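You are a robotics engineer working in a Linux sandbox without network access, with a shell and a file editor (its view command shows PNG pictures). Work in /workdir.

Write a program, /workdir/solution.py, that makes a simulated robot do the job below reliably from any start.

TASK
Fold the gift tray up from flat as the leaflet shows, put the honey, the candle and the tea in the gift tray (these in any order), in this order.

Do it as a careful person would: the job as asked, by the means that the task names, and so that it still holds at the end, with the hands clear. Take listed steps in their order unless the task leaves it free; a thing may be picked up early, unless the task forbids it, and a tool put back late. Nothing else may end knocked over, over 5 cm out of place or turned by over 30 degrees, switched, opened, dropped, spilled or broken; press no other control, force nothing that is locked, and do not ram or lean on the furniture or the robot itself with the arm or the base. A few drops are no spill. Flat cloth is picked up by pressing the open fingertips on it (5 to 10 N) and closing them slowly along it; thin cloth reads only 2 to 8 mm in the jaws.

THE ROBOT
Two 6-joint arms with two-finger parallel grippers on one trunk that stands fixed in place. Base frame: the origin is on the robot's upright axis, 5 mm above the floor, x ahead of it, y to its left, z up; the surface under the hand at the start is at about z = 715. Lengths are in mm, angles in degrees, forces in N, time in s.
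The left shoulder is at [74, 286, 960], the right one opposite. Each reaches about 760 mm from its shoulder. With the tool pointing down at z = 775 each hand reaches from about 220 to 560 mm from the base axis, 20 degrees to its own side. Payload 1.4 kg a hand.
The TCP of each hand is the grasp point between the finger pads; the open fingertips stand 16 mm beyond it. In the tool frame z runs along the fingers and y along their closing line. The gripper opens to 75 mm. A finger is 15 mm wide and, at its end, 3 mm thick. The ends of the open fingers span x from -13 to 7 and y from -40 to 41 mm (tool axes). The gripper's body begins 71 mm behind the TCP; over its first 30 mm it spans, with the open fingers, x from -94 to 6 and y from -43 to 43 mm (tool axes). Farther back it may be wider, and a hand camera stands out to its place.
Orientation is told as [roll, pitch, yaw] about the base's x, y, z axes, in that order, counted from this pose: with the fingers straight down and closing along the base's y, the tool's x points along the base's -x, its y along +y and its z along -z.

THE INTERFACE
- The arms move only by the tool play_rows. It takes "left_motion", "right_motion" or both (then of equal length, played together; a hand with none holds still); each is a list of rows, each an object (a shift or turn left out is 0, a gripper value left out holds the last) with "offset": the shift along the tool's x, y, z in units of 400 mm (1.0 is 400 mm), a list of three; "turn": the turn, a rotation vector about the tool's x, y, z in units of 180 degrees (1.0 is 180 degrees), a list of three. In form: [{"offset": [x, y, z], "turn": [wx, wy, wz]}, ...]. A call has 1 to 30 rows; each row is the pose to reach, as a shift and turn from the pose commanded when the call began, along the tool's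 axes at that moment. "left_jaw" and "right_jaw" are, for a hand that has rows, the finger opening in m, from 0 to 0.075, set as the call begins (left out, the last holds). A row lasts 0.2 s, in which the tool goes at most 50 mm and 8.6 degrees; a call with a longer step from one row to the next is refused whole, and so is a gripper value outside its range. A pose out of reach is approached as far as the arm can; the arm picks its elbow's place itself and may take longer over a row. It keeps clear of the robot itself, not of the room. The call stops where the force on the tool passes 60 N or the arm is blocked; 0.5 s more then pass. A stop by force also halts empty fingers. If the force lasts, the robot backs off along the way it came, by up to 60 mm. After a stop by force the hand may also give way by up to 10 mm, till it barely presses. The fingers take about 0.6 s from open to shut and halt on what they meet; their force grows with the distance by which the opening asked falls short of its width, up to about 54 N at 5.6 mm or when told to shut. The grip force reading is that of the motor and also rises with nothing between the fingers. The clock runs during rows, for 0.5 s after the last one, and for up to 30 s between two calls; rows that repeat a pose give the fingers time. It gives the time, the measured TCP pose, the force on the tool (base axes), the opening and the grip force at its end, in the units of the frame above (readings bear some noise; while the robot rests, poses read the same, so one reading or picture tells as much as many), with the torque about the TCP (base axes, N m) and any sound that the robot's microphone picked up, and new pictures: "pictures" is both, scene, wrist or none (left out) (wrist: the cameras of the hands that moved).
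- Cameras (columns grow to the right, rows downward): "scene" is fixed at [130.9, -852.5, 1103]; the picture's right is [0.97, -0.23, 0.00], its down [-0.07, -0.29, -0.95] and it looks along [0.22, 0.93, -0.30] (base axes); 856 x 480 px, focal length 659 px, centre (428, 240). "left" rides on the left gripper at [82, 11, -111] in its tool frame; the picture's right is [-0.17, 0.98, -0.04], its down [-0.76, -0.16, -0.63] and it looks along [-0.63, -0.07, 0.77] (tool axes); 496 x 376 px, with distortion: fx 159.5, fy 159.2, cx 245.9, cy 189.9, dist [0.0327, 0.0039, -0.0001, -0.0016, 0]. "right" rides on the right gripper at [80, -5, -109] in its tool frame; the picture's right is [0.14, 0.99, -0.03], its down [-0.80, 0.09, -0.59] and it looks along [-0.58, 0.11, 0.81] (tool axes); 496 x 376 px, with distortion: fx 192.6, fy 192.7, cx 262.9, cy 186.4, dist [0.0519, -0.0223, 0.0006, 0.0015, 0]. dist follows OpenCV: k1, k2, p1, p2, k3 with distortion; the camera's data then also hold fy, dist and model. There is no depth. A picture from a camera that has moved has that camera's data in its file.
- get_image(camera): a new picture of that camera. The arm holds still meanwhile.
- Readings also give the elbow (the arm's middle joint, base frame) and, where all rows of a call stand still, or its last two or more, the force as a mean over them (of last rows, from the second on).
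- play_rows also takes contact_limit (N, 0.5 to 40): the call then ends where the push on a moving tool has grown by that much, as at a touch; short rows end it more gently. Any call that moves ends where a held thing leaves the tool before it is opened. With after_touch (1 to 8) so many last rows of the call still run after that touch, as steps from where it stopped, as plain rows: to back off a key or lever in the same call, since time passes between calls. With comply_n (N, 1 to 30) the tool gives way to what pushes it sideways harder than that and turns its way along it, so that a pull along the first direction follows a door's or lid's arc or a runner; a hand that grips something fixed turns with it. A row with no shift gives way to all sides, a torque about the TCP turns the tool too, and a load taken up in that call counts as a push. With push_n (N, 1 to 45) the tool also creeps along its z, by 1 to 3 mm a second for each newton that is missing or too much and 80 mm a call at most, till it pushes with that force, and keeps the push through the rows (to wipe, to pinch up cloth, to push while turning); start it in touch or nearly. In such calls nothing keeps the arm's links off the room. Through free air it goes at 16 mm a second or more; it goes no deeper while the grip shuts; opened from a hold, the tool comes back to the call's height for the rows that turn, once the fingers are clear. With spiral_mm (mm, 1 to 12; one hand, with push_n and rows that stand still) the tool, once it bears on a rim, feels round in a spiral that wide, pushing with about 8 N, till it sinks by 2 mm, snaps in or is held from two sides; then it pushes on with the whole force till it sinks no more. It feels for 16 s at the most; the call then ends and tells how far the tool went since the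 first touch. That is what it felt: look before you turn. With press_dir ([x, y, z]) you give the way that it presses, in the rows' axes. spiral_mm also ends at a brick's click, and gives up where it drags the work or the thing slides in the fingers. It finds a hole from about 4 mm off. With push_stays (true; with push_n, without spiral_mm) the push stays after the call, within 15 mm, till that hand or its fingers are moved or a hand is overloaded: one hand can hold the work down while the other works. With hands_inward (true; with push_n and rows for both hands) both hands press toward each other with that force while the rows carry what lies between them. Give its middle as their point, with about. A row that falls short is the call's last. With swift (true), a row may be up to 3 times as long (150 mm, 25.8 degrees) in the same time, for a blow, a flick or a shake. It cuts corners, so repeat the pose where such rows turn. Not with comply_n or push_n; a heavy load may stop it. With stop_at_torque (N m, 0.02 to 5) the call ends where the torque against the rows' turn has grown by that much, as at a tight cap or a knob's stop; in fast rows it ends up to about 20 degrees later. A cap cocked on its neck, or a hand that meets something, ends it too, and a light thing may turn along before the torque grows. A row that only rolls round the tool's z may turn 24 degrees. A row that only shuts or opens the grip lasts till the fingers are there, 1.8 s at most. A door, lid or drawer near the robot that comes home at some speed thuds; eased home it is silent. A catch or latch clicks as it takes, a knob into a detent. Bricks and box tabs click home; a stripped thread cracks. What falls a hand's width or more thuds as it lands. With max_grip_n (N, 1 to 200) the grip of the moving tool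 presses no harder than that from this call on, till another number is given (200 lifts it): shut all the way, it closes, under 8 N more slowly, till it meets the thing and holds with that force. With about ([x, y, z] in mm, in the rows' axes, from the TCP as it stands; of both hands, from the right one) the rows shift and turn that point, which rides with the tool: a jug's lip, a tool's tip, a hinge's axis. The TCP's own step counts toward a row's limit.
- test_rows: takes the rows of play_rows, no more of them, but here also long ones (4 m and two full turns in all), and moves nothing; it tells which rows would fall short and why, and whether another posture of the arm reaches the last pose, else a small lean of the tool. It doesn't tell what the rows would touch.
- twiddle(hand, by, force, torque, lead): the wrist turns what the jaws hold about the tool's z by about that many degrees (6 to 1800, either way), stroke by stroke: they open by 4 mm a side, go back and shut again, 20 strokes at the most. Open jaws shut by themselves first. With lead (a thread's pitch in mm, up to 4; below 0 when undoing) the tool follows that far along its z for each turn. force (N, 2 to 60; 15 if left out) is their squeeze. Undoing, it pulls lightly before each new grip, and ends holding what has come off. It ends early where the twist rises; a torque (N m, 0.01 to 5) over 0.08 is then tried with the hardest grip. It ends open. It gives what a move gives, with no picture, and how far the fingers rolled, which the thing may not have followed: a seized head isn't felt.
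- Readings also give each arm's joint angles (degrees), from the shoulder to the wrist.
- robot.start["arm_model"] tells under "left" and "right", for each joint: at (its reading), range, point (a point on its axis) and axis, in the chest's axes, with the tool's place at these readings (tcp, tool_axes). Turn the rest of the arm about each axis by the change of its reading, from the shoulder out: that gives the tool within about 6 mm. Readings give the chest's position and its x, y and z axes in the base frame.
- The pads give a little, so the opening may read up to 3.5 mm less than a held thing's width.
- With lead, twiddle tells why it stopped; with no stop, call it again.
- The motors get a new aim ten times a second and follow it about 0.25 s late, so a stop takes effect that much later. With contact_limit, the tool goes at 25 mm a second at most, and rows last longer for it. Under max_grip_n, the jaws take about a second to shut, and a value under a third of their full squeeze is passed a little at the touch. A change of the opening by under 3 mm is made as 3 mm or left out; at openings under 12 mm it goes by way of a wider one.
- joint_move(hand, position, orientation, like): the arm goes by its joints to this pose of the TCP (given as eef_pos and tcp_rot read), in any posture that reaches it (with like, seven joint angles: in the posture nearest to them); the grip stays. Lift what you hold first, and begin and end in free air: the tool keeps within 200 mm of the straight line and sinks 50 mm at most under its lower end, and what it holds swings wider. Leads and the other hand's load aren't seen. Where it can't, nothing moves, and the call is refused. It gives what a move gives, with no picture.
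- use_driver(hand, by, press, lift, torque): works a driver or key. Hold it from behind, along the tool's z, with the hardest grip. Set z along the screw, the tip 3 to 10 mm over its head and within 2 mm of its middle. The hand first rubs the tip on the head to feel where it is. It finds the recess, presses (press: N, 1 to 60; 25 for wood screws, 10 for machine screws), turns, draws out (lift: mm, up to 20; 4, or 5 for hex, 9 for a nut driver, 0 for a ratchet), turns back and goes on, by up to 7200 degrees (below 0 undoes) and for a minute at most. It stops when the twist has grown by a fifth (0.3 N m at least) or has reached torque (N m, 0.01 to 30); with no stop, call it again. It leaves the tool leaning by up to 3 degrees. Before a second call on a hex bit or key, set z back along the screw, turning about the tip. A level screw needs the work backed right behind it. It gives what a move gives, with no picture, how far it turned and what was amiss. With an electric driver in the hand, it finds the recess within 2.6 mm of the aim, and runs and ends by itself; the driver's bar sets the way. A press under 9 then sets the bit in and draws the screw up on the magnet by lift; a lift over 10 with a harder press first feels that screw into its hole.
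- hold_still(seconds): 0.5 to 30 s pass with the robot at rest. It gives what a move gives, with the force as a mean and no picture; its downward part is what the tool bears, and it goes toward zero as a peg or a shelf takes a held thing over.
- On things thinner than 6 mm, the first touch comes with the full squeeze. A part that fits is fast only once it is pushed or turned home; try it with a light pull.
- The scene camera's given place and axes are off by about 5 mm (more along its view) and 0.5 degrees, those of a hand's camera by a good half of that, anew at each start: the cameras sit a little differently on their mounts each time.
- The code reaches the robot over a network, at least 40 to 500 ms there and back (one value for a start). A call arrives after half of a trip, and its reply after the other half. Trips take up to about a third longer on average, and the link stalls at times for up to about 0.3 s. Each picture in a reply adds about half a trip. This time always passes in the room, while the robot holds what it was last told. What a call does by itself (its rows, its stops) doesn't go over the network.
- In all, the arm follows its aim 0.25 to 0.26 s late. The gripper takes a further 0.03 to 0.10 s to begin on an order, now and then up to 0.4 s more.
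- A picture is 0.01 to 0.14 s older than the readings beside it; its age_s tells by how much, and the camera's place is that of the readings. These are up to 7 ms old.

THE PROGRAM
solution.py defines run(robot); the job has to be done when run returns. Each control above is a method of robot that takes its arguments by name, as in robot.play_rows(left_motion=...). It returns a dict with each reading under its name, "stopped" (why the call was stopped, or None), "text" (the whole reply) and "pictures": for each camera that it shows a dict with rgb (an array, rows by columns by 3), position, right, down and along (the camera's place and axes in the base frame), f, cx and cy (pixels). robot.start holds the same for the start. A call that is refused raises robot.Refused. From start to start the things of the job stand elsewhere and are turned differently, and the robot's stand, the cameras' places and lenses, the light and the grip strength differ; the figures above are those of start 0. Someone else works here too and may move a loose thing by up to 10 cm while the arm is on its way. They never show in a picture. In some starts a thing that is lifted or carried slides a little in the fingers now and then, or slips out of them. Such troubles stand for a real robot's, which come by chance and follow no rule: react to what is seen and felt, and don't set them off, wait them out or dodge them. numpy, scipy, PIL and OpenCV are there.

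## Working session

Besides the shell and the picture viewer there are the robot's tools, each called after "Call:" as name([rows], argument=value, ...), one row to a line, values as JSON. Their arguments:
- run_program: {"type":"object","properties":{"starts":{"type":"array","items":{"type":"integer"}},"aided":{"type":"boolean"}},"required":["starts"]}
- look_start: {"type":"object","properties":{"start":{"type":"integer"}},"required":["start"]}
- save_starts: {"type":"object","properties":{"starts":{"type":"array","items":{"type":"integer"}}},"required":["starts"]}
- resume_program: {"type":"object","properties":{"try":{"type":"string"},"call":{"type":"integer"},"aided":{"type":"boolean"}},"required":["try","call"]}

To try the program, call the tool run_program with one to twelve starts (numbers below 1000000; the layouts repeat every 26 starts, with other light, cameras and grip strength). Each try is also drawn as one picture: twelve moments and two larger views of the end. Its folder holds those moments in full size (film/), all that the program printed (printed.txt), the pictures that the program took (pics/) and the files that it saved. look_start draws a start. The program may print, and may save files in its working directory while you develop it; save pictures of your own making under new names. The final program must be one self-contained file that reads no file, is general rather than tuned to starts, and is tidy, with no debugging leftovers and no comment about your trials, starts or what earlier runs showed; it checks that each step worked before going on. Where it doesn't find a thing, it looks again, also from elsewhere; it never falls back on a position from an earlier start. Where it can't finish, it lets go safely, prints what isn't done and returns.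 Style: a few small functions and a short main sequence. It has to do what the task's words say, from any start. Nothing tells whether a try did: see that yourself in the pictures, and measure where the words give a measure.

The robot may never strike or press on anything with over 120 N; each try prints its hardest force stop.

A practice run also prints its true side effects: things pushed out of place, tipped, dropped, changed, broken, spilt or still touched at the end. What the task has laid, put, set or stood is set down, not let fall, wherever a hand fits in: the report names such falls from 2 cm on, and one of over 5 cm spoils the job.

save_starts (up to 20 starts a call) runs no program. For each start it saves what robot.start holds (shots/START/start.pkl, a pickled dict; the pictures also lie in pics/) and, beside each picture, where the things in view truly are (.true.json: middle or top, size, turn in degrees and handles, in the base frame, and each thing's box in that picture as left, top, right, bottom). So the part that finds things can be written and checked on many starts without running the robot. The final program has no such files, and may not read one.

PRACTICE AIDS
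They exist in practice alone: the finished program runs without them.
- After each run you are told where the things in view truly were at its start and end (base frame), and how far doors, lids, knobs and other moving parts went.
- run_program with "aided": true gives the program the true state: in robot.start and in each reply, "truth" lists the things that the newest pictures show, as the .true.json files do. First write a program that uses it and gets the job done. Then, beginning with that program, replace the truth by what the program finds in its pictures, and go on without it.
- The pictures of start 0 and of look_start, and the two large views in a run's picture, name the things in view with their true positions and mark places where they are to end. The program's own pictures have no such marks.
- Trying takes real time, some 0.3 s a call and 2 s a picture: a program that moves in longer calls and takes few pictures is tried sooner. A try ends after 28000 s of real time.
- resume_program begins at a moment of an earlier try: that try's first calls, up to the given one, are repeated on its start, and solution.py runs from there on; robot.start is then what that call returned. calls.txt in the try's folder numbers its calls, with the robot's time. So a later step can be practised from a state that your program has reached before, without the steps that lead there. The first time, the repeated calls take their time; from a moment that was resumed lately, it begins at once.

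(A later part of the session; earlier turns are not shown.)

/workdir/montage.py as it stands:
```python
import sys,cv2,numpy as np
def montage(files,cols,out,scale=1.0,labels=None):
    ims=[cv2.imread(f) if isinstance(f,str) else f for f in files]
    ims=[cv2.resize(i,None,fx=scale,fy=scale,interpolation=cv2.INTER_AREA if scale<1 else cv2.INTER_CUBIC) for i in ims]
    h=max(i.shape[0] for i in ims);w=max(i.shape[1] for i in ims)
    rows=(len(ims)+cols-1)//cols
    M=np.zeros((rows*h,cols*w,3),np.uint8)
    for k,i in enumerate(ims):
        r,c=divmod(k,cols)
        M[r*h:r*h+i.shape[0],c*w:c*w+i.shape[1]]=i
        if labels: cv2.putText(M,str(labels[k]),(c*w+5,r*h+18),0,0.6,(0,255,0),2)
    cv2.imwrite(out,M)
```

Call:
run_program(starts=[25], aided=true)

```text
start 25: the program ran to its end; ended at 230 s after 117 calls; force stops 0; side effects: gift is still touched; picture: runs/022_start25/film.png
truly, at the start (base frame, mm): gift tray middle [416.0, -82.0, 717.0], turned -97.0 degrees; honey middle [543.0, 363.0, 746.0], turned 72.0 degrees; gift tray inside top [420.0, -82.0, 718.0], turned -97.0 degrees; candle middle [591.0, -423.0, 749.0], turned -9.0 degrees; tea middle [265.0, -357.0, 752.0], turned -104.0 degrees; gift tray right front ear middle [309.0, -199.0, 717.0], turned to 0.0 degrees (shut 90.0, open 0.0); gift tray left front ear middle [340.0, 58.0, 717.0], turned to 0.0 degrees (shut 90.0, open 0.0); gift tray right inner wall middle [393.0, -269.0, 717.0], turned to 0.0 degrees (shut 90.0, open 0.0); gift tray right wall top middle [396.0, -240.0, 717.0], turned to 0.0 degrees (shut 90.0, open 0.0); gift tray right outer wall middle [400.0, -211.0, 717.0], turned to 0.0 degrees (shut 90.0, open 0.0); gift tray front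 wall middle [323.0, -70.0, 717.0], turned to 0.0 degrees (shut 90.0, open 0.0); gift tray left outer wall middle [431.0, 47.0, 717.0], turned to 0.0 degrees (shut 90.0, open 0.0); gift tray left wall top middle [435.0, 77.0, 717.0], turned to 0.0 degrees (shut 90.0, open 0.0); gift tray left inner wall middle [438.0, 106.0, 717.0], turned to 0.0 degrees (shut 90.0, open 0.0); gift tray right back ear middle [491.0, -221.0, 717.0], turned to 0.0 degrees (shut 90.0, open 0.0); gift tray back wall middle [508.0, -93.0, 717.0], turned to 0.0 degrees (shut 90.0, open 0.0)
truly, at the end (base frame, mm): gift tray middle [386.0, -39.0, 717.0], turned -83.0 degrees; honey middle [543.0, 363.0, 746.0], turned 72.0 degrees; gift tray inside top [390.0, -38.0, 718.0], turned -83.0 degrees; candle middle [591.0, -423.0, 749.0], turned -9.0 degrees; tea middle [265.0, -357.0, 752.0], turned -104.0 degrees; gift tray left outer wall middle [370.0, 90.0, 717.0], turned to 0.1 degrees (shut 90.0, open 0.0); gift tray left wall top middle [367.0, 120.0, 717.0], turned to -0.0 degrees (shut 90.0, open 0.0); gift tray left back ear middle [451.0, 99.0, 738.0], turned to -0.0 degrees (shut 90.0, open 0.0); gift tray front wall middle [296.0, -50.0, 728.0], turned to 25.0 degrees (shut 90.0, open 0.0); gift tray left front ear middle [282.0, 79.0, 727.0], turned to 0.0 degrees (shut 90.0, open 0.0); gift tray left inner wall middle [363.0, 149.0, 717.0], turned to -0.0 degrees (shut 90.0, open 0.0); gift tray back wall middle [467.0, -29.0, 739.0], turned to 55.6 degrees (shut 90.0, open 0.0); gift tray right front ear middle [313.0, -178.0, 727.0], turned to 0.0 degrees (shut 90.0, open 0.0); gift tray right outer wall middle [401.0, -168.0, 717.0], turned to 0.1 degrees (shut 90.0, open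 0.0); gift tray right wall top middle [405.0, -197.0, 717.0], turned to 0.0 degrees (shut 90.0, open 0.0); gift tray right inner wall middle [408.0, -227.0, 717.0], turned to -0.0 degrees (shut 90.0, open 0.0)
truly, parts that move: gift tray right front ear turns from 90 (shut) to 0 (open) degrees: 0 at the start, 0 to 0 on the way, 0 at the end; gift tray left front ear turns from 90 (shut) to 0 (open) degrees: 0 at the start, 0 to 0 on the way, 0 at the end; gift tray right inner wall turns from 90 (shut) to 0 (open) degrees: 0 at the start, 0 to 0 on the way, -0 at the end; gift tray right wall top turns from 90 (shut) to 0 (open) degrees: 0 at the start, 0 to 0 on the way, 0 at the end; gift tray right outer wall turns from 90 (shut) to 0 (open) degrees: 0 at the start, 0 to 0.2 on the way, 0.1 at the end; gift tray front wall turns from 90 (shut) to 0 (open) degrees: 0 at the start, 0 to 54.3 on the way, 25 at the end; gift tray left outer wall turns from 90 (shut) to 0 (open) degrees: 0 at the start, 0 to 0.2 on the way, 0.1 at the end; gift tray left wall top turns from 90 (shut) to 0 (open) degrees: 0 at the start, 0 to 0 on the way, -0 at the end
3. ] err [0.  2.7 2. ] F [-5.3  3.2 36.4] w 74.8 tray [363, -30, 717] 1 tilt 0 BW=19 FW=15
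#85 grip 8.4 r [-83.  -42.7   3.5] err [-0.   2.3  2.5] F [-3.3  2.1 34.4] w 70.3 tray [363, -30, 717] 1 tilt 0 BW=19 FW=16
#86 roll 6.6 r [-77.1 -50.   21.7] err [-0.6 -5.   5.5] F [ 1.7  4.2 27.4] w 59.0 tray [362, -33, 717] 2 tilt 0 BW=19 FW=54
#89 off r [-76.4 -42.7  80.6] err [0.7 2.3 0.3] F [3.2 1.6 0.1] w 75.0 tray [369, -32, 717] 2 tilt 0 BW=19 FW=24
MARK raised 89
#95 press l [ 6.2 77.   7.7] err [ 6.2 -3.   6.8] F [-2.9  3.9 41.3] w 0.0 tray [372, -35, 717] 2 tilt 0 BW=19 FW=24
#97 at r [121.5 -42.8   4.7] err [-1.3  2.2  0.2] F [ 6.4  1.3 -0.7] w 0.0 tray [372, -35, 717] 2 tilt 0 BW=19 FW=24
#98 39 r [115.1 -43.7  12.6] err [ 1.6  1.4 -8. ] F [ 8.6 -0.1 -1.5] w 0.0 tray [372, -35, 717] 2 tilt 0 BW=31 FW=24
#99 59 r [107.7 -43.7  23. ] err [ 8.4  1.4 -9.6] F [10.   0.2 -2.5] w 0.0 tray [372, -35, 717] 2 tilt 0 BW=45 FW=24
#100 79 r [ 94.8 -43.7  32.6] err [12.9  1.3 -6.4] F [ 8.9 -0.  -1.4] w 0.0 tray [372, -35, 717] 2 tilt 0 BW=62 FW=24
#101 99 r [ 76.7 -43.9  38.8] err [12.1  1.1 -2.5] F [ 8.9 -0.2  1. ] w 0.0 tray [372, -35, 717] 2 tilt 0 BW=83 FW=24
#102 119 r [ 66.9 -43.9  39. ] err [15.8  1.1  0.9] F [ 7.1 -0.9  2. ] w 0.0 tray [372, -35, 717] 2 tilt 0 BW=93 FW=24
#103 140 r [ 65.5 -41.4  34. ] err [26.1  3.6  3.3] F [ 7.8 -0.5  4.3] w 0.0 tray [372, -35, 717] 2 tilt 0 BW=95 FW=24
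#106 off r [102.4 -48.1  87.9] err [ 1.7 -3.1  1.3] F [-0.5 -0.7 -0.7] w 0.0 tray [371, -36, 717] 2 tilt 0 BW=55 FW=24
#108 at r [-121.   -44.4    8.2] err [0.2 0.6 0.7] F [-1.6 -1.8  1. ] w 0.0 tray [372, -36, 717] 1 tilt 0 BW=55 FW=24
#109 43 r [-108.9  -50.4   22.2] err [ 2.3 -5.4 -0.2] F [-3.2  0.1 -2.8] w 0.0 tray [375, -37, 717] 3 tilt 0 BW=55 FW=36
#110 62 r [-98.  -55.3  30.6] err [ -1.1 -10.3  -2.5] F [-3.   0.3 -3.3] w 0.0 tray [380, -38, 717] 5 tilt 0 BW=55 FW=40
#111 82 r [-60.9 -44.9  44.6] err [18.9  0.2  6.2] F [-2.7  0.3  0.5] w 0.0 tray [386, -39, 717] 7 tilt 0 BW=55 FW=25
#112 101 r [-45.1 -46.8  46.3] err [18.5 -1.8  5.2] F [-2.7 -2.1  0.8] w 0.0 tray [386, -39, 717] 7 tilt 0 BW=55 FW=25
#113 120 r [-34.4 -49.3  40.5] err [16.3 -4.3  2.5] F [-2.1 -1.4  0.3] w 0.0 tray [386, -39, 717] 7 tilt 0 BW=55 FW=25
#114 140 r [-28.5 -49.2  30.1] err [11.  -4.2 -0.6] F [-1.9 -0.5  1.7] w 0.0 tray [386, -39, 717] 7 tilt 0 BW=55 FW=25
#117 off r [-101.7  -45.6   84.9] err [-0.9 -0.6 -0.8] F [ 0.1 -1.2 -1.6] w 0.0 tray [386, -39, 717] 7 tilt 0 BW=55 FW=25
MARK walls 117
```

```bash
cd /workdir && head -19 runs/022_start25/printed.txt | cut -c1-200; python3 -c "
from montage import montage
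import glob,cv2
f=sorted(glob.glob('runs/022_start25/film/*.png'))[8:12]
print(f)
montage(f,2,'m1.png',1.2)"
```

```text
cal 0.44369401055987534
[ 0.5 -1.3  0.9 -3.3  0.9 -1.6 -3.5 -0.2  4.1  0.3  0.4 -0.1 -3.1 -1.9  2.1  0.5  0.1  0.4] [ 0.3 -1.3  0.3  1.2  1.1  0.2  8.9 -0.1 -0.7  0.3  0.7  0.  -1.5  3.  -7.3  0.3  0.1  0.1]
MARK cal 21
#28 press r [-18.2 -17.9   3.1] err [1.9 2.1 2.1] F [ 1.3 -1.  13.3] w 75.0 tray [416, -81, 717] -7 tilt 0 
#29 dragged r [-61.9  39.7   6.2] err [10.  -3.8  5.2] F [ 1.1 -2.8 14.4] w 74.8 tray [379, -20, 717] -2 tilt 0 
#39 press r [ 86.6 -42.1   2.1] err [-0.8  2.9  2.8] F [ 0.6  3.  37.9] w 74.5 tray [377, -17, 717] -1 tilt 0 
#40 grip 13.0 r [ 87.6 -39.7   3.4] err [2.7 5.3 4. ] F [ 7.1  4.2 29.9] w 65.1 tray [377, -17, 717] -1 tilt 0 
#41 roll 10.5 r [ 74.3 -40.4  19.6] err [-5.4  4.6  2.9] F [-0.8 -1.3 41.8] w 61.1 tray [368, -19, 717] -1 tilt 0 BW=32
#44 off r [ 81.1 -45.7  79.1] err [ 2.  -0.7 -1.1] F [-2.1 -2.3  1.2] w 75.0 tray [368, -18, 717] -1 tilt 0 BW=10
#51 press r [ 87.4 -39.6   2.8] err [0.8 5.5 1.9] F [ 7.6  4.6 39.9] w 74.3 tray [368, -18, 717] -1 tilt 0 BW=10
#52 grip 14.3 r [ 83.2 -38.4   3.9] err [-0.9  6.6  3. ] F [ 8.2  3.8 31.5] w 68.5 tray [367, -18, 717] -1 tilt 0 BW=11
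#53 roll 13.8 r [ 76.6 -37.3  21.4] err [-1.5  7.8  5.1] F [-0.4 -1.1 41.4] w 63.2 tray [367, -18, 717] -1 tilt 0 BW=48
#56 off r [ 78.6 -46.3  79.1] err [ 0.4 -1.3 -1.1] F [-2.1 -0.7  0.1] w 75.0 tray [366, -17, 717] -1 tilt 0 BW=19
#62 press r [-87.  -43.3   1.5] err [0.5 1.7 2.2] F [-3.8  2.6 37. ] w 75.0 tray [367, -17, 717] -1 tilt 0 BW=19
#63 grip 8.2 r [-84.5 -43.5   1.7] err [0.5 1.5 2.3] F [-4.8  1.3 35.8] w 70.3 tray [367, -17, 717] -1 tilt 0 BW=19 FW=1
#64 roll 0.1 r [-77.4 -62.1  13.7] err [  2.4 -17.1  -3.2] F [ 5.2  4.4 26.7] w 25.2 tray [347, -34, 717] 0 tilt 0 BW=19
#67 off r [-77.8 -44.4  80. ] err [ 1.3  0.6 -0.3] F [ 3.3  1.9 -0.4] w 74.5 tray [360, -27, 717] -1 tilt 0 BW=19
#73 press r [-88.3 -44.2   1.2] err [-0.8  0.9  1.9] F [-4.8  3.  38.2] w 74.3 tray [360, -27, 717] -1 tilt 0 BW=19
#74 grip 8.8 r [-85.4 -44.5   2.1] err [-0.4  0.5  2.6] F [-4.6  3.6 35. ] w 69.9 tray [360, -27, 717] -1 tilt 0 BW=19 FW=0
['runs/022_start25/film/08_133s.png', 'runs/022_start25/film/09_164s.png', 'runs/022_start25/film/10_191s.png', 'runs/022_start25/film/11_230s.png']
```

View /workdir/m1.png

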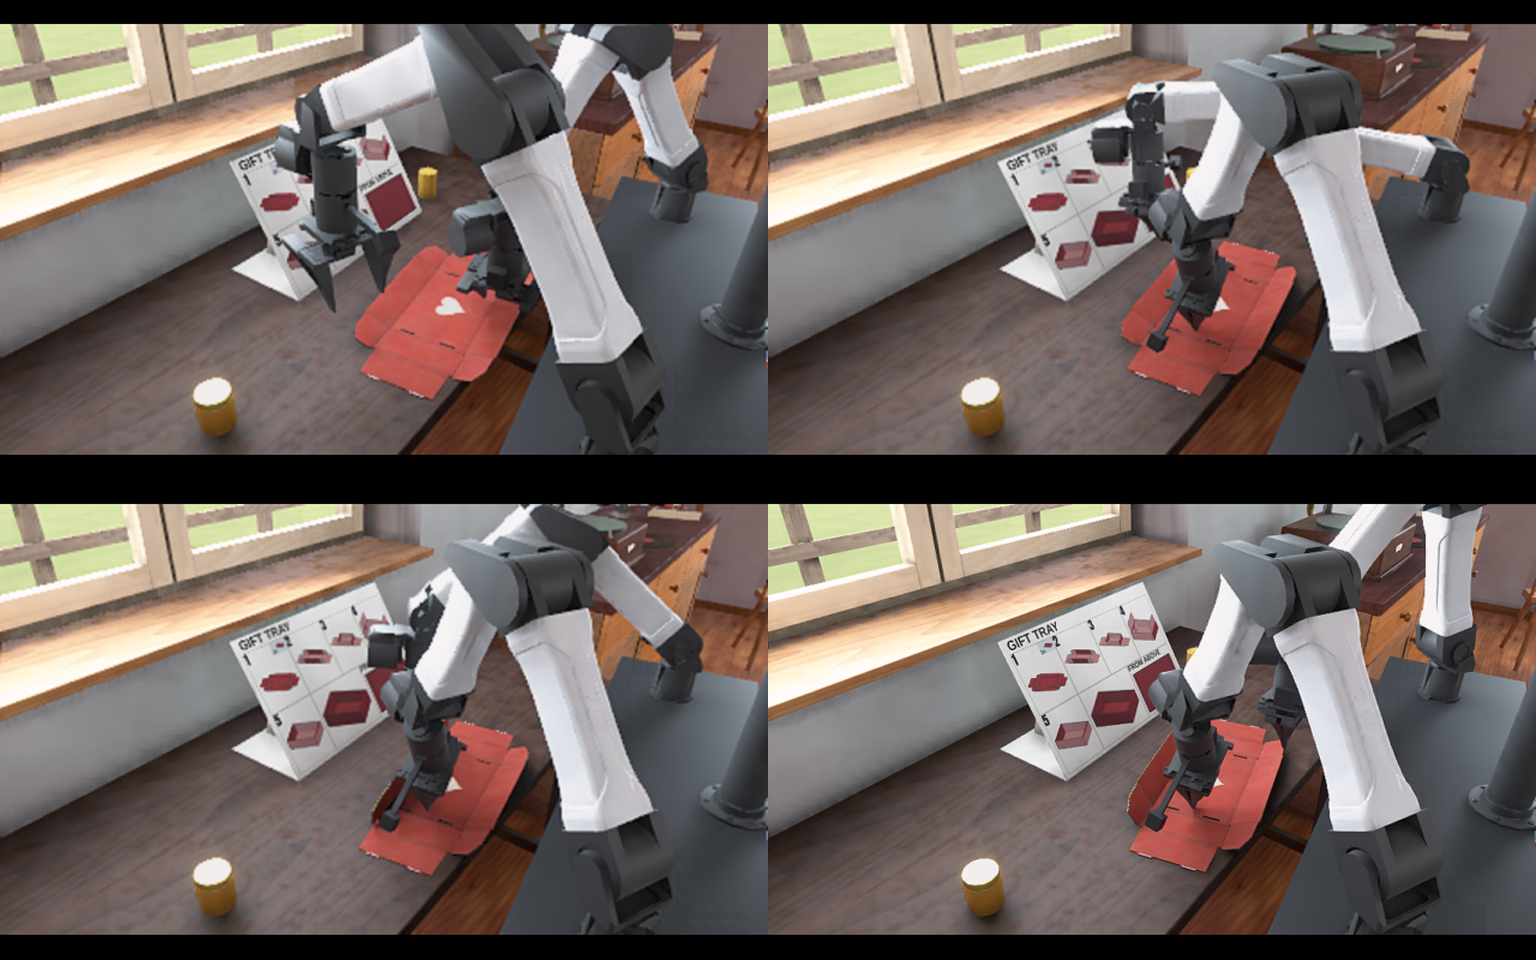

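```bash
cd /workdir && ls && ls dev runs | head -80 && cat dev/core.py
```

```text
a1.py
a2.py
a3.py
a4.py
a5.py
a6.py
a7.py
a8.py
a9.py
b1.py
b2.py
b3.py
b4.py
cal.pkl
dev
env.py
geo0.py
m1.png
m2.png
mk.sh
montage.py
pics
runs
shots
solution.py
start0
tr.py
dev:
core.py
debug.py
e1.py
e10.py
e11.py
e12.py
e13.py
e2.py
e3.py
e4.py
e5.py
e6.py
e7.py
e8.py
e9.py
flat.py
lib0.py
model.py
p1.py
vis0.py

runs:
003_start2
004_start11
004_start2
005_start7
006_start2
007_start25
008_start25
009_start25
010_start25
011_start25
012_start25
013_start25
014_start25
015_start25
016_start25
017_start25
018_start25
019_start25
020_start25
021_start25
022_start25
import numpy as np
import cv2
from scipy.ndimage import map_coordinates
from scipy.optimize import least_squares
from scipy.spatial.transform import Rotation

inv, norm = np.linalg.inv, np.linalg.norm
UP = np.array([0.0, 0.0, 1.0])
DOWN = np.diag([-1.0, 1.0, -1.0])


def turn(vector):
    return cv2.Rodrigues(np.radians(np.asarray(vector, float)))[0]


def rotvec(T):
    return np.degrees(Rotation.from_matrix(T[:3, :3]).as_rotvec())


def pose(p=(0, 0, 0), R=np.eye(3)):
    T = np.eye(4)
    T[:3, :3], T[:3, 3] = R, p
    return T


def twist(x):
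    return pose(x[:3], turn(x[3:6]))


def apply(T, points):
    return np.asarray(points, float) @ T[:3, :3].T + T[:3, 3]


def blend(A, B, s):
    return pose(A[:3, 3] + s * (B[:3, 3] - A[:3, 3]), A[:3, :3] @ turn(s * rotvec(inv(A) @ B)))


def steps(A, B, mm, degrees):
    return max(1, int(np.ceil(max(norm(A[:3, 3] - B[:3, 3]) / mm, norm(rotvec(inv(A) @ B)) / degrees))))


def attitude(heading, lean=(0, 0)):
    return turn([-lean[1], lean[0], 0]) @ turn([0, 0, heading]) @ DOWN


class View:
    def __init__(self, picture):
        self.rgb = np.asarray(picture["rgb"])
        self.f = np.array([picture["f"], picture.get("fy", picture["f"])])
        self.c = np.array([picture["cx"], picture["cy"]]) - 0.5
        self.dist = np.array(picture.get("dist", np.zeros(5)), float)
        axes = np.array([picture[k] for k in ("right", "down", "along")]).T
        self.T = pose(picture["position"], Rotation.from_matrix(axes).as_matrix())

    def px(self, P):
        x, y = np.moveaxis(P[..., :2] / np.maximum(P[..., 2:], 1e-3), -1, 0)
        k1, k2, p1, p2, k3 = self.dist
        r = np.minimum(x * x + y * y, 4.0)
        g = 1 + r * (k1 + r * (k2 + r * k3))
        return np.stack([x * g + 2 * p1 * x * y + p2 * (r + 2 * x * x),
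                         y * g + 2 * p2 * x * y + p1 * (r + 2 * y * y)], -1) * self.f + self.c


JOINTS = [0, 1, 3, 4, 5, 6]
STIFFNESS = np.radians([80e3, 80e3, 80e3, 40e3, 10e3, 10e3])
FLEX = np.array([0.12, 0.11, 0.09, 0.1, 0.37, 0.45]) / 1000
TIP = pose((1, 0, 16))


def forward(side, q):
    links = [((60, 300 * side, 960), (0, 0, -side)), ((20.1, 0, 0), (0, 1, 0)), ((0, 0, 264), (0, 1, 0)),
             ((-60, 0, 245), (0, 1, 0)), ((0, 0, 74.4), (-side, 0, 0)), ((0, 0, 0), (0, 0, -side))]
    T, axes, points = np.eye(4), [], []
    for (offset, axis), angle in zip(links, q - np.array([0, 0, 0, 0, 90, 0])):
        T = T @ pose(offset, turn(np.multiply(axis, angle)))
        axes.append(T[:3, :3] @ axis)
        points.append(T[:3, 3])
    return T @ pose((44, 0, 166)), np.array(axes), np.array(points)


def inverse(side, T):
    wrist = apply(T, (-44, 0, -166)) - (60, 300 * side, 960)
    azimuth = np.degrees(np.arctan2(wrist[1], wrist[0]))
    R = turn([0, 0, -azimuth]) @ T[:3, :3]
    pitch = np.arctan2(R[0, 2], R[2, 2]) % (2 * np.pi)
    r, z = norm(wrist[:2]) - 20.1 - 74.4 * np.sin(pitch), wrist[2] - 74.4 * np.cos(pitch)
    upper, fore = 264, np.hypot(60, 245)
    bend = np.arccos(np.clip((r * r + z * z - upper ** 2 - fore ** 2) / (2 * upper * fore), -1, 1))
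    shoulder = np.arctan2(r, z) - np.arctan2(fore * np.sin(bend), upper + fore * np.cos(bend))
    elbow = bend + np.arctan2(60, 245)
    q = np.degrees([0, shoulder, elbow, pitch - shoulder - elbow,
                    side * np.arcsin(np.clip(R[1, 2], -1, 1)), -side * np.arctan2(R[1, 0], R[1, 1])])
    return q + [-side * azimuth, 0, 0, 0, 90, 0]


class Arm:
    def __init__(self, start, name):
        self.name, self.side = name, 1 if name == "left" else -1
        self.limits = np.array(start["arm_model"][name]["range"])[JOINTS]
        self.limits[2, 0] = 25
        self.error = np.zeros(18)
        self.note(start)
        self.sent = self.reading
        self.goal = self.aim = self.motor = self.q
        self.sense, self.trim, self.push = np.zeros(6), np.zeros(6), np.zeros(3)
        self.mount = inv(self.reading @ TIP) @ View(start["pictures"][name]).T
        self.sights = []

    def note(self, reply):
        R = Rotation.from_euler("xyz", reply[self.name + "_tcp_rot"], degrees=True).as_matrix()
        self.reading = pose(reply[self.name + "_eef_pos"], R @ DOWN)
        self.q = inverse(self.side, self.reading)
        self.width = reply[self.name + "_gripper_width"]
        self.force = np.array(reply[self.name + "_force"])

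    def torque(self, q, force, point=TIP):
        T, axes, points = forward(self.side, q)
        return np.cross(axes, (T @ point)[:3, 3] - points) @ force

    def offset(self, q, error):
        return error[:6] + FLEX * self.torque(q, -15 * UP, pose((-35, 0, -130)))

    def place(self, q, error=None):
        e = self.error if error is None else error
        foot = pose((60, 300 * self.side, 920))
        return foot @ twist(e[6:12]) @ inv(foot) @ forward(self.side, q + self.offset(q, e))[0] @ TIP

    def tip(self, q=None, error=None):
        return self.place(self.q - FLEX * self.torque(self.q, self.push) if q is None else q, error)

    def eye(self, q=None, error=None):
        return self.tip(q, error) @ self.mount @ twist((self.error if error is None else error)[12:])

    def joints(self, T):
        e, foot = self.error, pose((60, 300 * self.side, 920))
        q = inverse(self.side, foot @ inv(foot @ twist(e[6:12])) @ T @ inv(TIP))
        return q - self.offset(q - e[:6], e)

    def margin(self, q):
        return min((q - self.limits[:, 0]).min(), (self.limits[:, 1] - q).min())

    def command(self, q, push):
        torque = self.torque(q, push)
        motor = q + FLEX * torque
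        self.sense = np.clip(self.sense + (motor - self.motor) / 0.1, -1, 1)
        self.goal, self.push, self.motor = q, push, motor
        points = forward(self.side, q)[2]
        friction = np.array([0.4, norm((points[4] - points[1])[:2]) / 300, 0.8, 0.7, 0.62, 0.62])
        return motor + self.sense * friction + self.trim + torque / STIFFNESS


class Rig:
    def __init__(self, robot):
        self.robot = robot
        self.left, self.right = self.arms = [Arm(robot.start, name) for name in ("left", "right")]

    def play(self, tracks, push=None, jaw=None, rest=1, **options):
        count = max(map(len, tracks.values()))
        rows = {arm: [forward(arm.side, arm.aim)[0]] for arm in tracks}
        before = {arm: arm.push for arm in tracks}
        for i in range(count + rest):
            for arm, track in tracks.items():
                force = np.array((push or {}).get(arm, (0, 0, 0)), float)
                arm.aim = arm.command(track[min(i, len(track) - 1)], force + (before[arm] - force) * max(0, 1 - (i + 1) / min(3, count + rest)))
            new = {arm: forward(arm.side, arm.aim)[0] for arm in tracks}
            n = max(steps(rows[arm][-1], new[arm], 48, 8.3) for arm in tracks)
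            for arm in tracks:
                rows[arm] += [blend(rows[arm][-1], new[arm], (k + 1) / n) for k in range(n)]
        total = len(rows[arm])
        for i in range(1, total, 30):
            call = dict(options)
            for arm in tracks:
                shifts = [inv(arm.sent) @ T for T in rows[arm][i:i + 30]]
                call[arm.name + "_motion"] = [{"offset": (T[:3, 3] / 400).tolist(), "turn": (rotvec(T) / 180).tolist()} for T in shifts]
                arm.sent = rows[arm][i:i + 30][-1]
                if jaw and arm in jaw:
                    call[arm.name + "_jaw"] = jaw[arm] / 1000
            self.reply = self.robot.play_rows(**call)
            for arm in self.arms:
                arm.note(self.reply)
            if self.reply["stopped"]:
                print("STOPPED", self.reply["stopped"])
                break

    def move(self, paths, speed=60, **options):
        paths = {arm: [arm.tip(arm.goal)] + list(path) for arm, path in paths.items()}
        tracks = {arm: [] for arm in paths}
        for k in range(1, max(map(len, paths.values()))):
            legs = {arm: path[k - 1:k + 1] for arm, path in paths.items() if k < len(path)}
            n = max(steps(A, B, speed / 5, min(speed / 12, 7)) for A, B in legs.values())
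            for arm, (A, B) in legs.items():
                tracks[arm] += [arm.joints(blend(A, B, (i + 1) / n)) for i in range(n)]
        for arm in tracks:
            m = min(arm.margin(q) for q in tracks[arm])
            if m < 0: raise RuntimeError("reach %s %s" % (arm.name, min(tracks[arm], key=arm.margin)))
        self.play(tracks, **options)

    def swing(self, goals, **options):
        goals = {arm: arm.joints(T) for arm, T in goals.items()}
        for arm, q in goals.items():
            if arm.margin(q) < 0: raise RuntimeError("reach %s %s" % (arm.name, q))
            arm.trim[:] = 0
        n = 2 + int(max((np.abs(q - arm.goal) / [3, 3, 4, 4, 4, 6]).max() for arm, q in goals.items()))
        ease = np.sin(np.linspace(0, np.pi / 2, n + 1)[1:])
        self.play({arm: [arm.goal + s * (q - arm.goal) for s in ease] for arm, q in goals.items()}, **options)

    def settle(self, *arms, tolerance=1.2):
        for _ in range(3):
            off = [arm for arm in arms if norm(arm.tip()[:3, 3] - arm.tip(arm.goal)[:3, 3]) > tolerance]
            if not off:
                return
            for arm in off:
                miss = arm.motor - arm.q
                short = miss * arm.sense > 0
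                arm.trim = np.clip(arm.trim + np.where(short, miss, 0), -1, 1)
                arm.sense = np.where(~short & (np.abs(miss) > 0.1), 0.8 * np.sign(miss), arm.sense)
            self.play({arm: [arm.goal] for arm in off}, push={arm: arm.push for arm in off})

    def look(self, arm):
        view = View(self.robot.get_image(camera=arm.name)["pictures"][arm.name])
        view.q = arm.q
        view.T = arm.eye()
        return view
```

```bash
cd /workdir && cat dev/flat.py dev/debug.py dev/model.py dev/p1.py dev/e13.py; cat mk.sh env.py tr.py
```

```text
EDGES = [((120, 0), (120, 98)), ((118.2, 102), (115.4, 136)), ((114.3, 140), (102.8, 162)), ((100, 163.4), (76, 163.4)),
         ((63.7, 168), (61.6, 212)), ((58, 215.4), (51, 215.4)), ((19, 215.4), (0, 215.4))]
def outline(step=5):
    P = []; N = []
    for k, (a, b) in enumerate(EDGES):
        a, b = np.array(a, float), np.array(b, float); L = np.linalg.norm(b - a); n = int(np.ceil(L / step)); d = (b - a) / L
        for s in (np.arange(n) + 0.5) / n:
            for m in ([1, 1], [1, -1], [-1, 1], [-1, -1]):
                P.append([*(a + (b - a) * s) * m, 3]); N.append([*np.array([d[1], -d[0]]) * m, 0])
    return np.array(P), np.array(N)
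def edges(v, T, P, N, reach):
    im = v.rgb.astype(np.float32); red = im[..., 0] - im[..., 1]
    P = P.copy(); eye = inv(T)[:3, 3]
    P[((eye - P) * N).sum(1) > 0, 2] = 2.0
    uv = v.px(apply(T, P)); t = v.px(apply(T, P + np.cross([0, 0, 1], N))) - uv; o = v.px(apply(T, P + N)) - uv
    n = t[:, ::-1] * [1, -1]; n /= np.linalg.norm(n, axis=1)[:, None] + 1e-9; n *= np.sign((n * o).sum(1))[:, None]
    s = np.arange(-reach - 2, reach + 2.01, 0.25)
    S = uv[:, None] + n[:, None] * s[None, :, None]
    prof = map_coordinates(cv2.GaussianBlur(red, (0, 0), 0.8), [S[..., 1], S[..., 0]], order=1, cval=np.nan)
    g = np.nan_to_num(prof[:, 4:-12] - prof[:, 12:-4]); k = g.argmax(1); gm = g.max(1)
    w = np.clip(g - 0.6 * gm[:, None], 0, None) * (np.abs(np.arange(g.shape[1]) - k[:, None]) < 10)
    off = (w * s[8:-8]).sum(1) / (w.sum(1) + 1e-9)
    ok = (gm > 0.4 * np.percentile(gm, 90)) & np.isfinite(prof).all(1) & (apply(T, P)[:, 2] > 20)
    return P, uv + n * off[:, None], n, ok
def fit_flat(v, T, reaches=(30, 20, 12, 6, 3, 3)):
    P0, N = outline()
    for reach in reaches:
        P, uv, n, ok = edges(v, T, P0, N, reach)
        f = lambda x: ((v.px(apply(T @ twist(x), P[ok])) - uv[ok]) * n[ok]).sum(1)
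        r = least_squares(lambda x: np.r_[f(x), x * [.02, .02, .02, .1, .1, .1]], np.zeros(6), loss='cauchy', f_scale=reach / 6)
        T = T @ twist(r.x)
    ok[ok] = np.abs(f(np.zeros(6))) < 0.8
    return T, (P[ok], uv[ok], n[ok])
def calibrate(arm, W):
    prior = np.r_[[3] * 6, 3, 3, 3, 1, 1, 1, 2.5, 2.5, 6, .4, .4, .4]
    def f(e):
        R = [e / prior * 2]
        for v, (P, uv, n) in arm.sights:
            R.append(((v.px(apply(inv(arm.eye(v.q, e)) @ W, P)) - uv) * n).sum(1))
        return np.concatenate(R)
    r = least_squares(f, arm.error, max_nfev=20); arm.error = r.x
    return np.sqrt(np.mean(r.fun ** 2))
import pickle, copy, traceback, os
np.set_printoptions(precision=1, suppress=True, linewidth=220)
class Spy:
    """Development wrapper: counts calls, keeps the truth, snapshots the state."""
    def __init__(s, robot):
        s.robot = robot; s.start = robot.start; s.Refused = robot.Refused; s.n = 0; s.truth = {}; s.note(robot.start); s.shots = []
    def note(s, r):
        s.fresh = {t['name'].replace('gift tray ', ''): t for t in r.get('truth') or []}
        s.truth.update(s.fresh)
        for line in r.get('text', '').split('\n'):
            if not line.startswith(('time', 'left_', 'right_', 'chest', 'taken', 'left joints', 'right joints')): print('   #%d TEXT' % s.n, line)
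    def __getattr__(s, name):
        def call(**kw):
            s.n += 1; r = getattr(s.robot, name)(**kw); s.note(r)
            if r.get('pictures'): s.shots.append((s.n, {c: {k: v for k, v in p.items()} for c, p in r['pictures'].items()}, dict(s.truth), set(s.fresh)))
            return r
        return call
def true_tray(T):
    t = T['gift tray']; yaw = (t['yaw'] + 180) % 180 - 90
    return pose(np.array(t['centre']) - [0, 0, 1.5], turn([0, 0, yaw]))
def angles(spy):
    t = spy.truth['gift tray']; flip = t['yaw'] > 0
    sw = {'left': 'right', 'right': 'left', 'front': 'back', 'back': 'front'} if flip else {}
    out = {}
    for n, v in spy.fresh.items():
        if 'now' in v: out[''.join(sw.get(w, w)[0] for w in n.replace('wall ', '').split()).upper()[:3]] = v['now']
    return 'tray %s %d tilt %d ' % ([int(c) for c in t['centre']], (t['yaw'] + 180) % 180 - 90, t['tilt']) + ' '.join('%s=%d' % (k, v) for k, v in sorted(out.items()) if abs(v) > 0.5)
def show(rig, arm, tag='', W=None):
    W = rig.W if W is None else W
    p = (inv(W) @ arm.tip())[:3, 3]; g = (inv(W) @ arm.tip(arm.goal))[:3, 3]
    print('#%d' % rig.robot.n, tag, arm.name[0], p, 'err', p - g, 'F', arm.force @ W[:3, :3], 'w', arm.width, angles(rig.robot) if rig.robot.truth else '')
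def mark(rig, name):
    spy = rig.robot; rig.robot = None
    pickle.dump((rig, spy.n, spy.truth), open(name + '.pkl', 'wb')) if False else pickle.dump(({k: v for k, v in vars(rig).items() if k not in ('left', 'right', 'arms', 'robot')}, [{k: v for k, v in vars(a).items() if k != 'sights'} for a in rig.arms], spy.n, spy.truth), open(name + '.pkl', 'wb'))
    rig.robot = spy; print('MARK', name, spy.n)
def restore(robot, path):
    d, arms, n, truth = pickle.load(open('/workdir/runs/' + path + '.pkl', 'rb'))
    rig = Rig.__new__(Rig); vars(rig).update(d); rig.robot = Spy(robot); rig.robot.n = n; rig.robot.truth = {**truth, **rig.robot.truth}
    rig.left, rig.right = rig.arms = [Arm.__new__(Arm) for a in arms]
    for a, v in zip(rig.arms, arms): vars(a).update(v); a.sights = []; a.note(robot.start)
    return rig
def adapt(arm, T):
    d = np.array([60, 300 * arm.side, 0]) - T[:3, 3]; d[2] = 0; d /= norm(d)
    for a in range(0, 50, 3):
        U = pose(T[:3, 3], turn(np.cross(UP, d) * a) @ T[:3, :3])
        if arm.margin(arm.joints(U)) > 5: return U
    raise RuntimeError('no reach %s' % arm.joints(T))
def begin(robot):
    rig = Rig(Spy(robot)); W = rig.W = true_tray(rig.robot.truth)
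    for arm in rig.arms:
        v = View(robot.start['pictures'][arm.name]); v.q = arm.q
        T, s = fit_flat(v, inv(v.T) @ W); arm.sights.append((v, s)); calibrate(arm, W)
    rig.swing({a: adapt(a, W @ pose((0, a.side * 160, 200), attitude(0))) for a in rig.arms})
    for p, h, lean in [((0, 150, 170), 0, (0, 0)), ((40, 110, 100), 0, (-15, 20)), ((-40, 140, 100), -60, (0, 20)), ((0, 150, 90), -90, (0, 10)), ((0, 110, 70), -30, (0, 20)), ((0, 150, 110), 40, (0, 10))]:
        rig.swing({a: adapt(a, W @ pose(np.multiply(p, (1, a.side, 1)), attitude(h * a.side, np.multiply(lean, (1, a.side))))) for a in rig.arms}, rest=2)
        for arm in rig.arms:
            v = rig.look(arm); T, s = fit_flat(v, inv(v.T) @ W)
            arm.sights.append((v, s)); rms = calibrate(arm, W)
    print('cal', rms)
    return rig
def strip(length, near, far):
    return [(0, near), (-length, far), (-length, -far), (0, -near)]
def crease(angle, distance, z=0):
    return pose(R=turn([0, 0, angle])) @ pose((-distance, 0, z))
EAR = np.array([(0, 51.8), (-38, 48.8), (-63.4, 35.5), (-63.4, 7.5), (-59, 3.5), (0, 2)])
PANELS = {"front wall": (None, crease(0, 66.5, 1.5), strip(53.5, 100, 100)),
          "back wall": (None, crease(180, 66.5, 1.5), strip(53.5, 100, 100))}
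for name, side in (("left", 1), ("right", -1)):
    PANELS[name + " front ear"] = ("front wall", crease(-90 * side, 100), (EAR * (1, -side))[::-side])
    PANELS[name + " back ear"] = ("back wall", crease(90 * side, 100), (EAR * (1, side))[::side])
    PANELS[name + " outer wall"] = (None, crease(-90 * side, 103.3, 1.5), strip(53, 67.5, 67.5))
    PANELS[name + " wall top"] = (name + " outer wall", crease(0, 53), strip(6.9, 64, 64))
    PANELS[name + " inner wall"] = (name + " wall top", crease(0, 6.9), strip(52.2, 64, 61.5))
class Tray:
    def __init__(self, T, angles=None):
        self.T, self.angles = T, dict(angles or dict.fromkeys(PANELS, 0.0))
    def hinge(self, name):
        return self.frame(PANELS[name][0]) @ PANELS[name][1]
    def frame(self, name):
        return self.T if name is None else self.hinge(name) @ pose(R=turn([0, self.angles[name], 0]))
def true_state(rig):
    T = rig.robot.truth; flip = T['gift tray']['yaw'] > 0
    sw = {'left': 'right', 'right': 'left', 'front': 'back', 'back': 'front'} if flip else {}
    rig.W = true_tray(T)
    return Tray(rig.W, {n: T.get(' '.join(sw.get(w, w) for w in n.split()), {'now': 0})['now'] for n in PANELS})
def press(rig, arm, H, P=30, jaw=0, high=90):
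    rig.swing({arm: pose((0, 0, high)) @ H}, jaw={arm: jaw}, max_grip_n=20)
    rig.move({arm: [pose((0, 0, 10)) @ H]}); rig.settle(arm); rig.move({arm: [pose((0, 0, -2)) @ H]}, speed=25)
    rig.play({arm: [arm.goal]}, push={arm: (0, 0, -P)}, rest=2); show(rig, arm, 'press')
def lift(rig, arm, h=90):
    rig.play({arm: [arm.goal]}, rest=1); rig.move({arm: [pose((0, 0, h)) @ arm.tip(arm.goal)]})
def pinch_roll(rig, arm, name, y, heading, P=35, G=12, roll=28, L=53.5, d=None):
    tray = true_state(rig); t0 = tray.angles[name]; Hf = tray.hinge(name) @ pose((0, y, 0))
    if 'top' in name: t0 += tray.angles[name.replace('wall top', 'inner wall')]
    A = lambda a: attitude(heading, (a, 0))
    c, s = L * np.cos(np.radians(t0)), L * np.sin(np.radians(t0))
    d = min(20, 70 - c)
    def width(a):
        a = np.radians(a); k = np.clip((s + d * np.sin(a)) / L, 0, 1)
        return L * np.sqrt(1 - k * k) + d * np.cos(a)
    at = lambda a, w, z=-2: Hf @ pose((d, 0, 1.5 + z), turn([0, a, 0])) @ pose((-w / 2, 0, 0), A(0))
    a0 = -2.5 if t0 < 5 else 0
    press(rig, arm, at(a0, 75, 0), P, 75, 70)
    push = {arm: (0, 0, -P)}
    rig.move({arm: [at(a0, width(0))]}, push=push, jaw={arm: 0}, max_grip_n=G, rest=4); show(rig, arm, 'grip %s' % rig.reply[arm.name + '_gripper_force'])
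    rig.move({arm: [at(a, width(a)) for a in np.linspace(0, roll, 6)]}, push=push); show(rig, arm, 'roll %s' % rig.reply[arm.name + '_gripper_force'])
    rig.play({arm: [arm.goal]}, push={arm: (0, 0, -3)}, jaw={arm: 75}, rest=2)
    rig.move({arm: [at(roll / 2, 60, 70)]}); rig.look(arm); show(rig, arm, 'off')
def push_wall(rig, arm, name, y, A, t1=140, f=4.5, wait=15):
    tray = true_state(rig); t0 = tray.angles[name]; Hf = tray.hinge(name) @ pose((0, y, 0))
    s = min(53.5 * np.sin(np.radians(t0)) - 3, 16)
    def at(t, out=0, z=0):
        p = turn([0, t, 0]) @ [-53.5, 0, 0] + [-6, 0, -s] if t < 90 else turn([0, t, 0]) @ [-53.5 + 14, 0, -5]
        return Hf @ pose(p + [-out, 0, z], A)
    F = lambda t: {arm: Hf[:3, :3] @ turn([0, max(t, 90), 0]) @ [0, 0, f]}
    rig.swing({arm: at(t0, 12, 70)}, jaw={arm: 0}, max_grip_n=20)
    rig.move({arm: [at(t0, 12), at(t0)]}); show(rig, arm, 'at')
    for t in np.linspace(t0, t1, 7)[1:]:
        rig.move({arm: [at(t)]}, push=F(t), speed=40); show(rig, arm, int(t))
    rig.robot.hold_still(seconds=wait)
    rig.move({arm: [at(115), at(90), at(70), at(70, 10, 50)]}); rig.look(arm); show(rig, arm, 'off')
def run(robot):
    rig = begin(robot); L, R = rig.arms; W = rig.W
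    print(L.error, R.error)
    rig.swing({L: W @ pose((-30, 280, 150), attitude(-20))}); rig.look(L)
    mark(rig, 'cal')
    G = pose((-20, -20, 3), attitude(0))
    press(rig, R, W @ G, 10, 75)
    goal = pose((370, -10, W[2, 3] - 2))
    rig.move({R: [goal @ G]}, push={R: (0, 0, -10)}); show(rig, R, 'dragged'); lift(rig, R); rig.look(R)
    for name, y, heading in (('back wall', 45, -90), ('front wall', -45, 90)):
        for k in range(3):
            if true_state(rig).angles[name] < 18: pinch_roll(rig, R, name, y, heading)
    mark(rig, 'raised')
    rig.swing({R: rig.W @ pose((0, -90, 90), attitude(90, (0, -15)))})
    true_state(rig); press(rig, L, rig.W @ pose((0, 80, 3), attitude(-90, (0, 28))))
    push_wall(rig, R, 'back wall', 45, attitude(-90, (-10, 15)))
    push_wall(rig, R, 'front wall', -45, attitude(90, (0, -15)))
    mark(rig, 'walls')
cat dev/core.py dev/flat.py dev/debug.py dev/model.py dev/p1.py dev/$1.py > solution.py
for f in ['dev/core.py','dev/flat.py','dev/debug.py']: exec(open(f).read())
from montage import montage
def rot(a,d): return turn(np.eye(3)['xyz'.index(a)]*d)
exec(open('tr.py').read())
def shot(i): return pickle.load(open(f'shots/{i}/start.pkl','rb'))
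import json, glob
def loadview(f):
    d=json.load(open(f[:-4]+'.json')); d['rgb']=cv2.imread(f)[...,::-1].copy(); return View(d)
import json
def truth(i):
    T={}
    for c in ['scene','left','right']:
        for t in json.load(open(f'shots/{i}/pics/000_{c}.true.json'))['things']: T[t['name'].replace('gift tray ','')]=t
    return T
def traypose(T):
    t=T['gift tray']; yaw=(t['yaw']+180)%180-90
    u=np.zeros(3)
    for n in ['inner wall','wall top','outer wall','front ear','back ear']:
        if 'left '+n in T and 'right '+n in T and abs(T['left '+n]['now'])<1:
            for k in ('centre','pivot'): u+=np.array(T['left '+n][k])-T['right '+n][k]
    if u.any():
        y=(np.degrees(np.arctan2(u[1],u[0])))%180-90
        if abs(y-yaw)<0.8: yaw=y
    return pose(np.array(t['centre'])-[0,0,1.5],rot('z',yaw))
```

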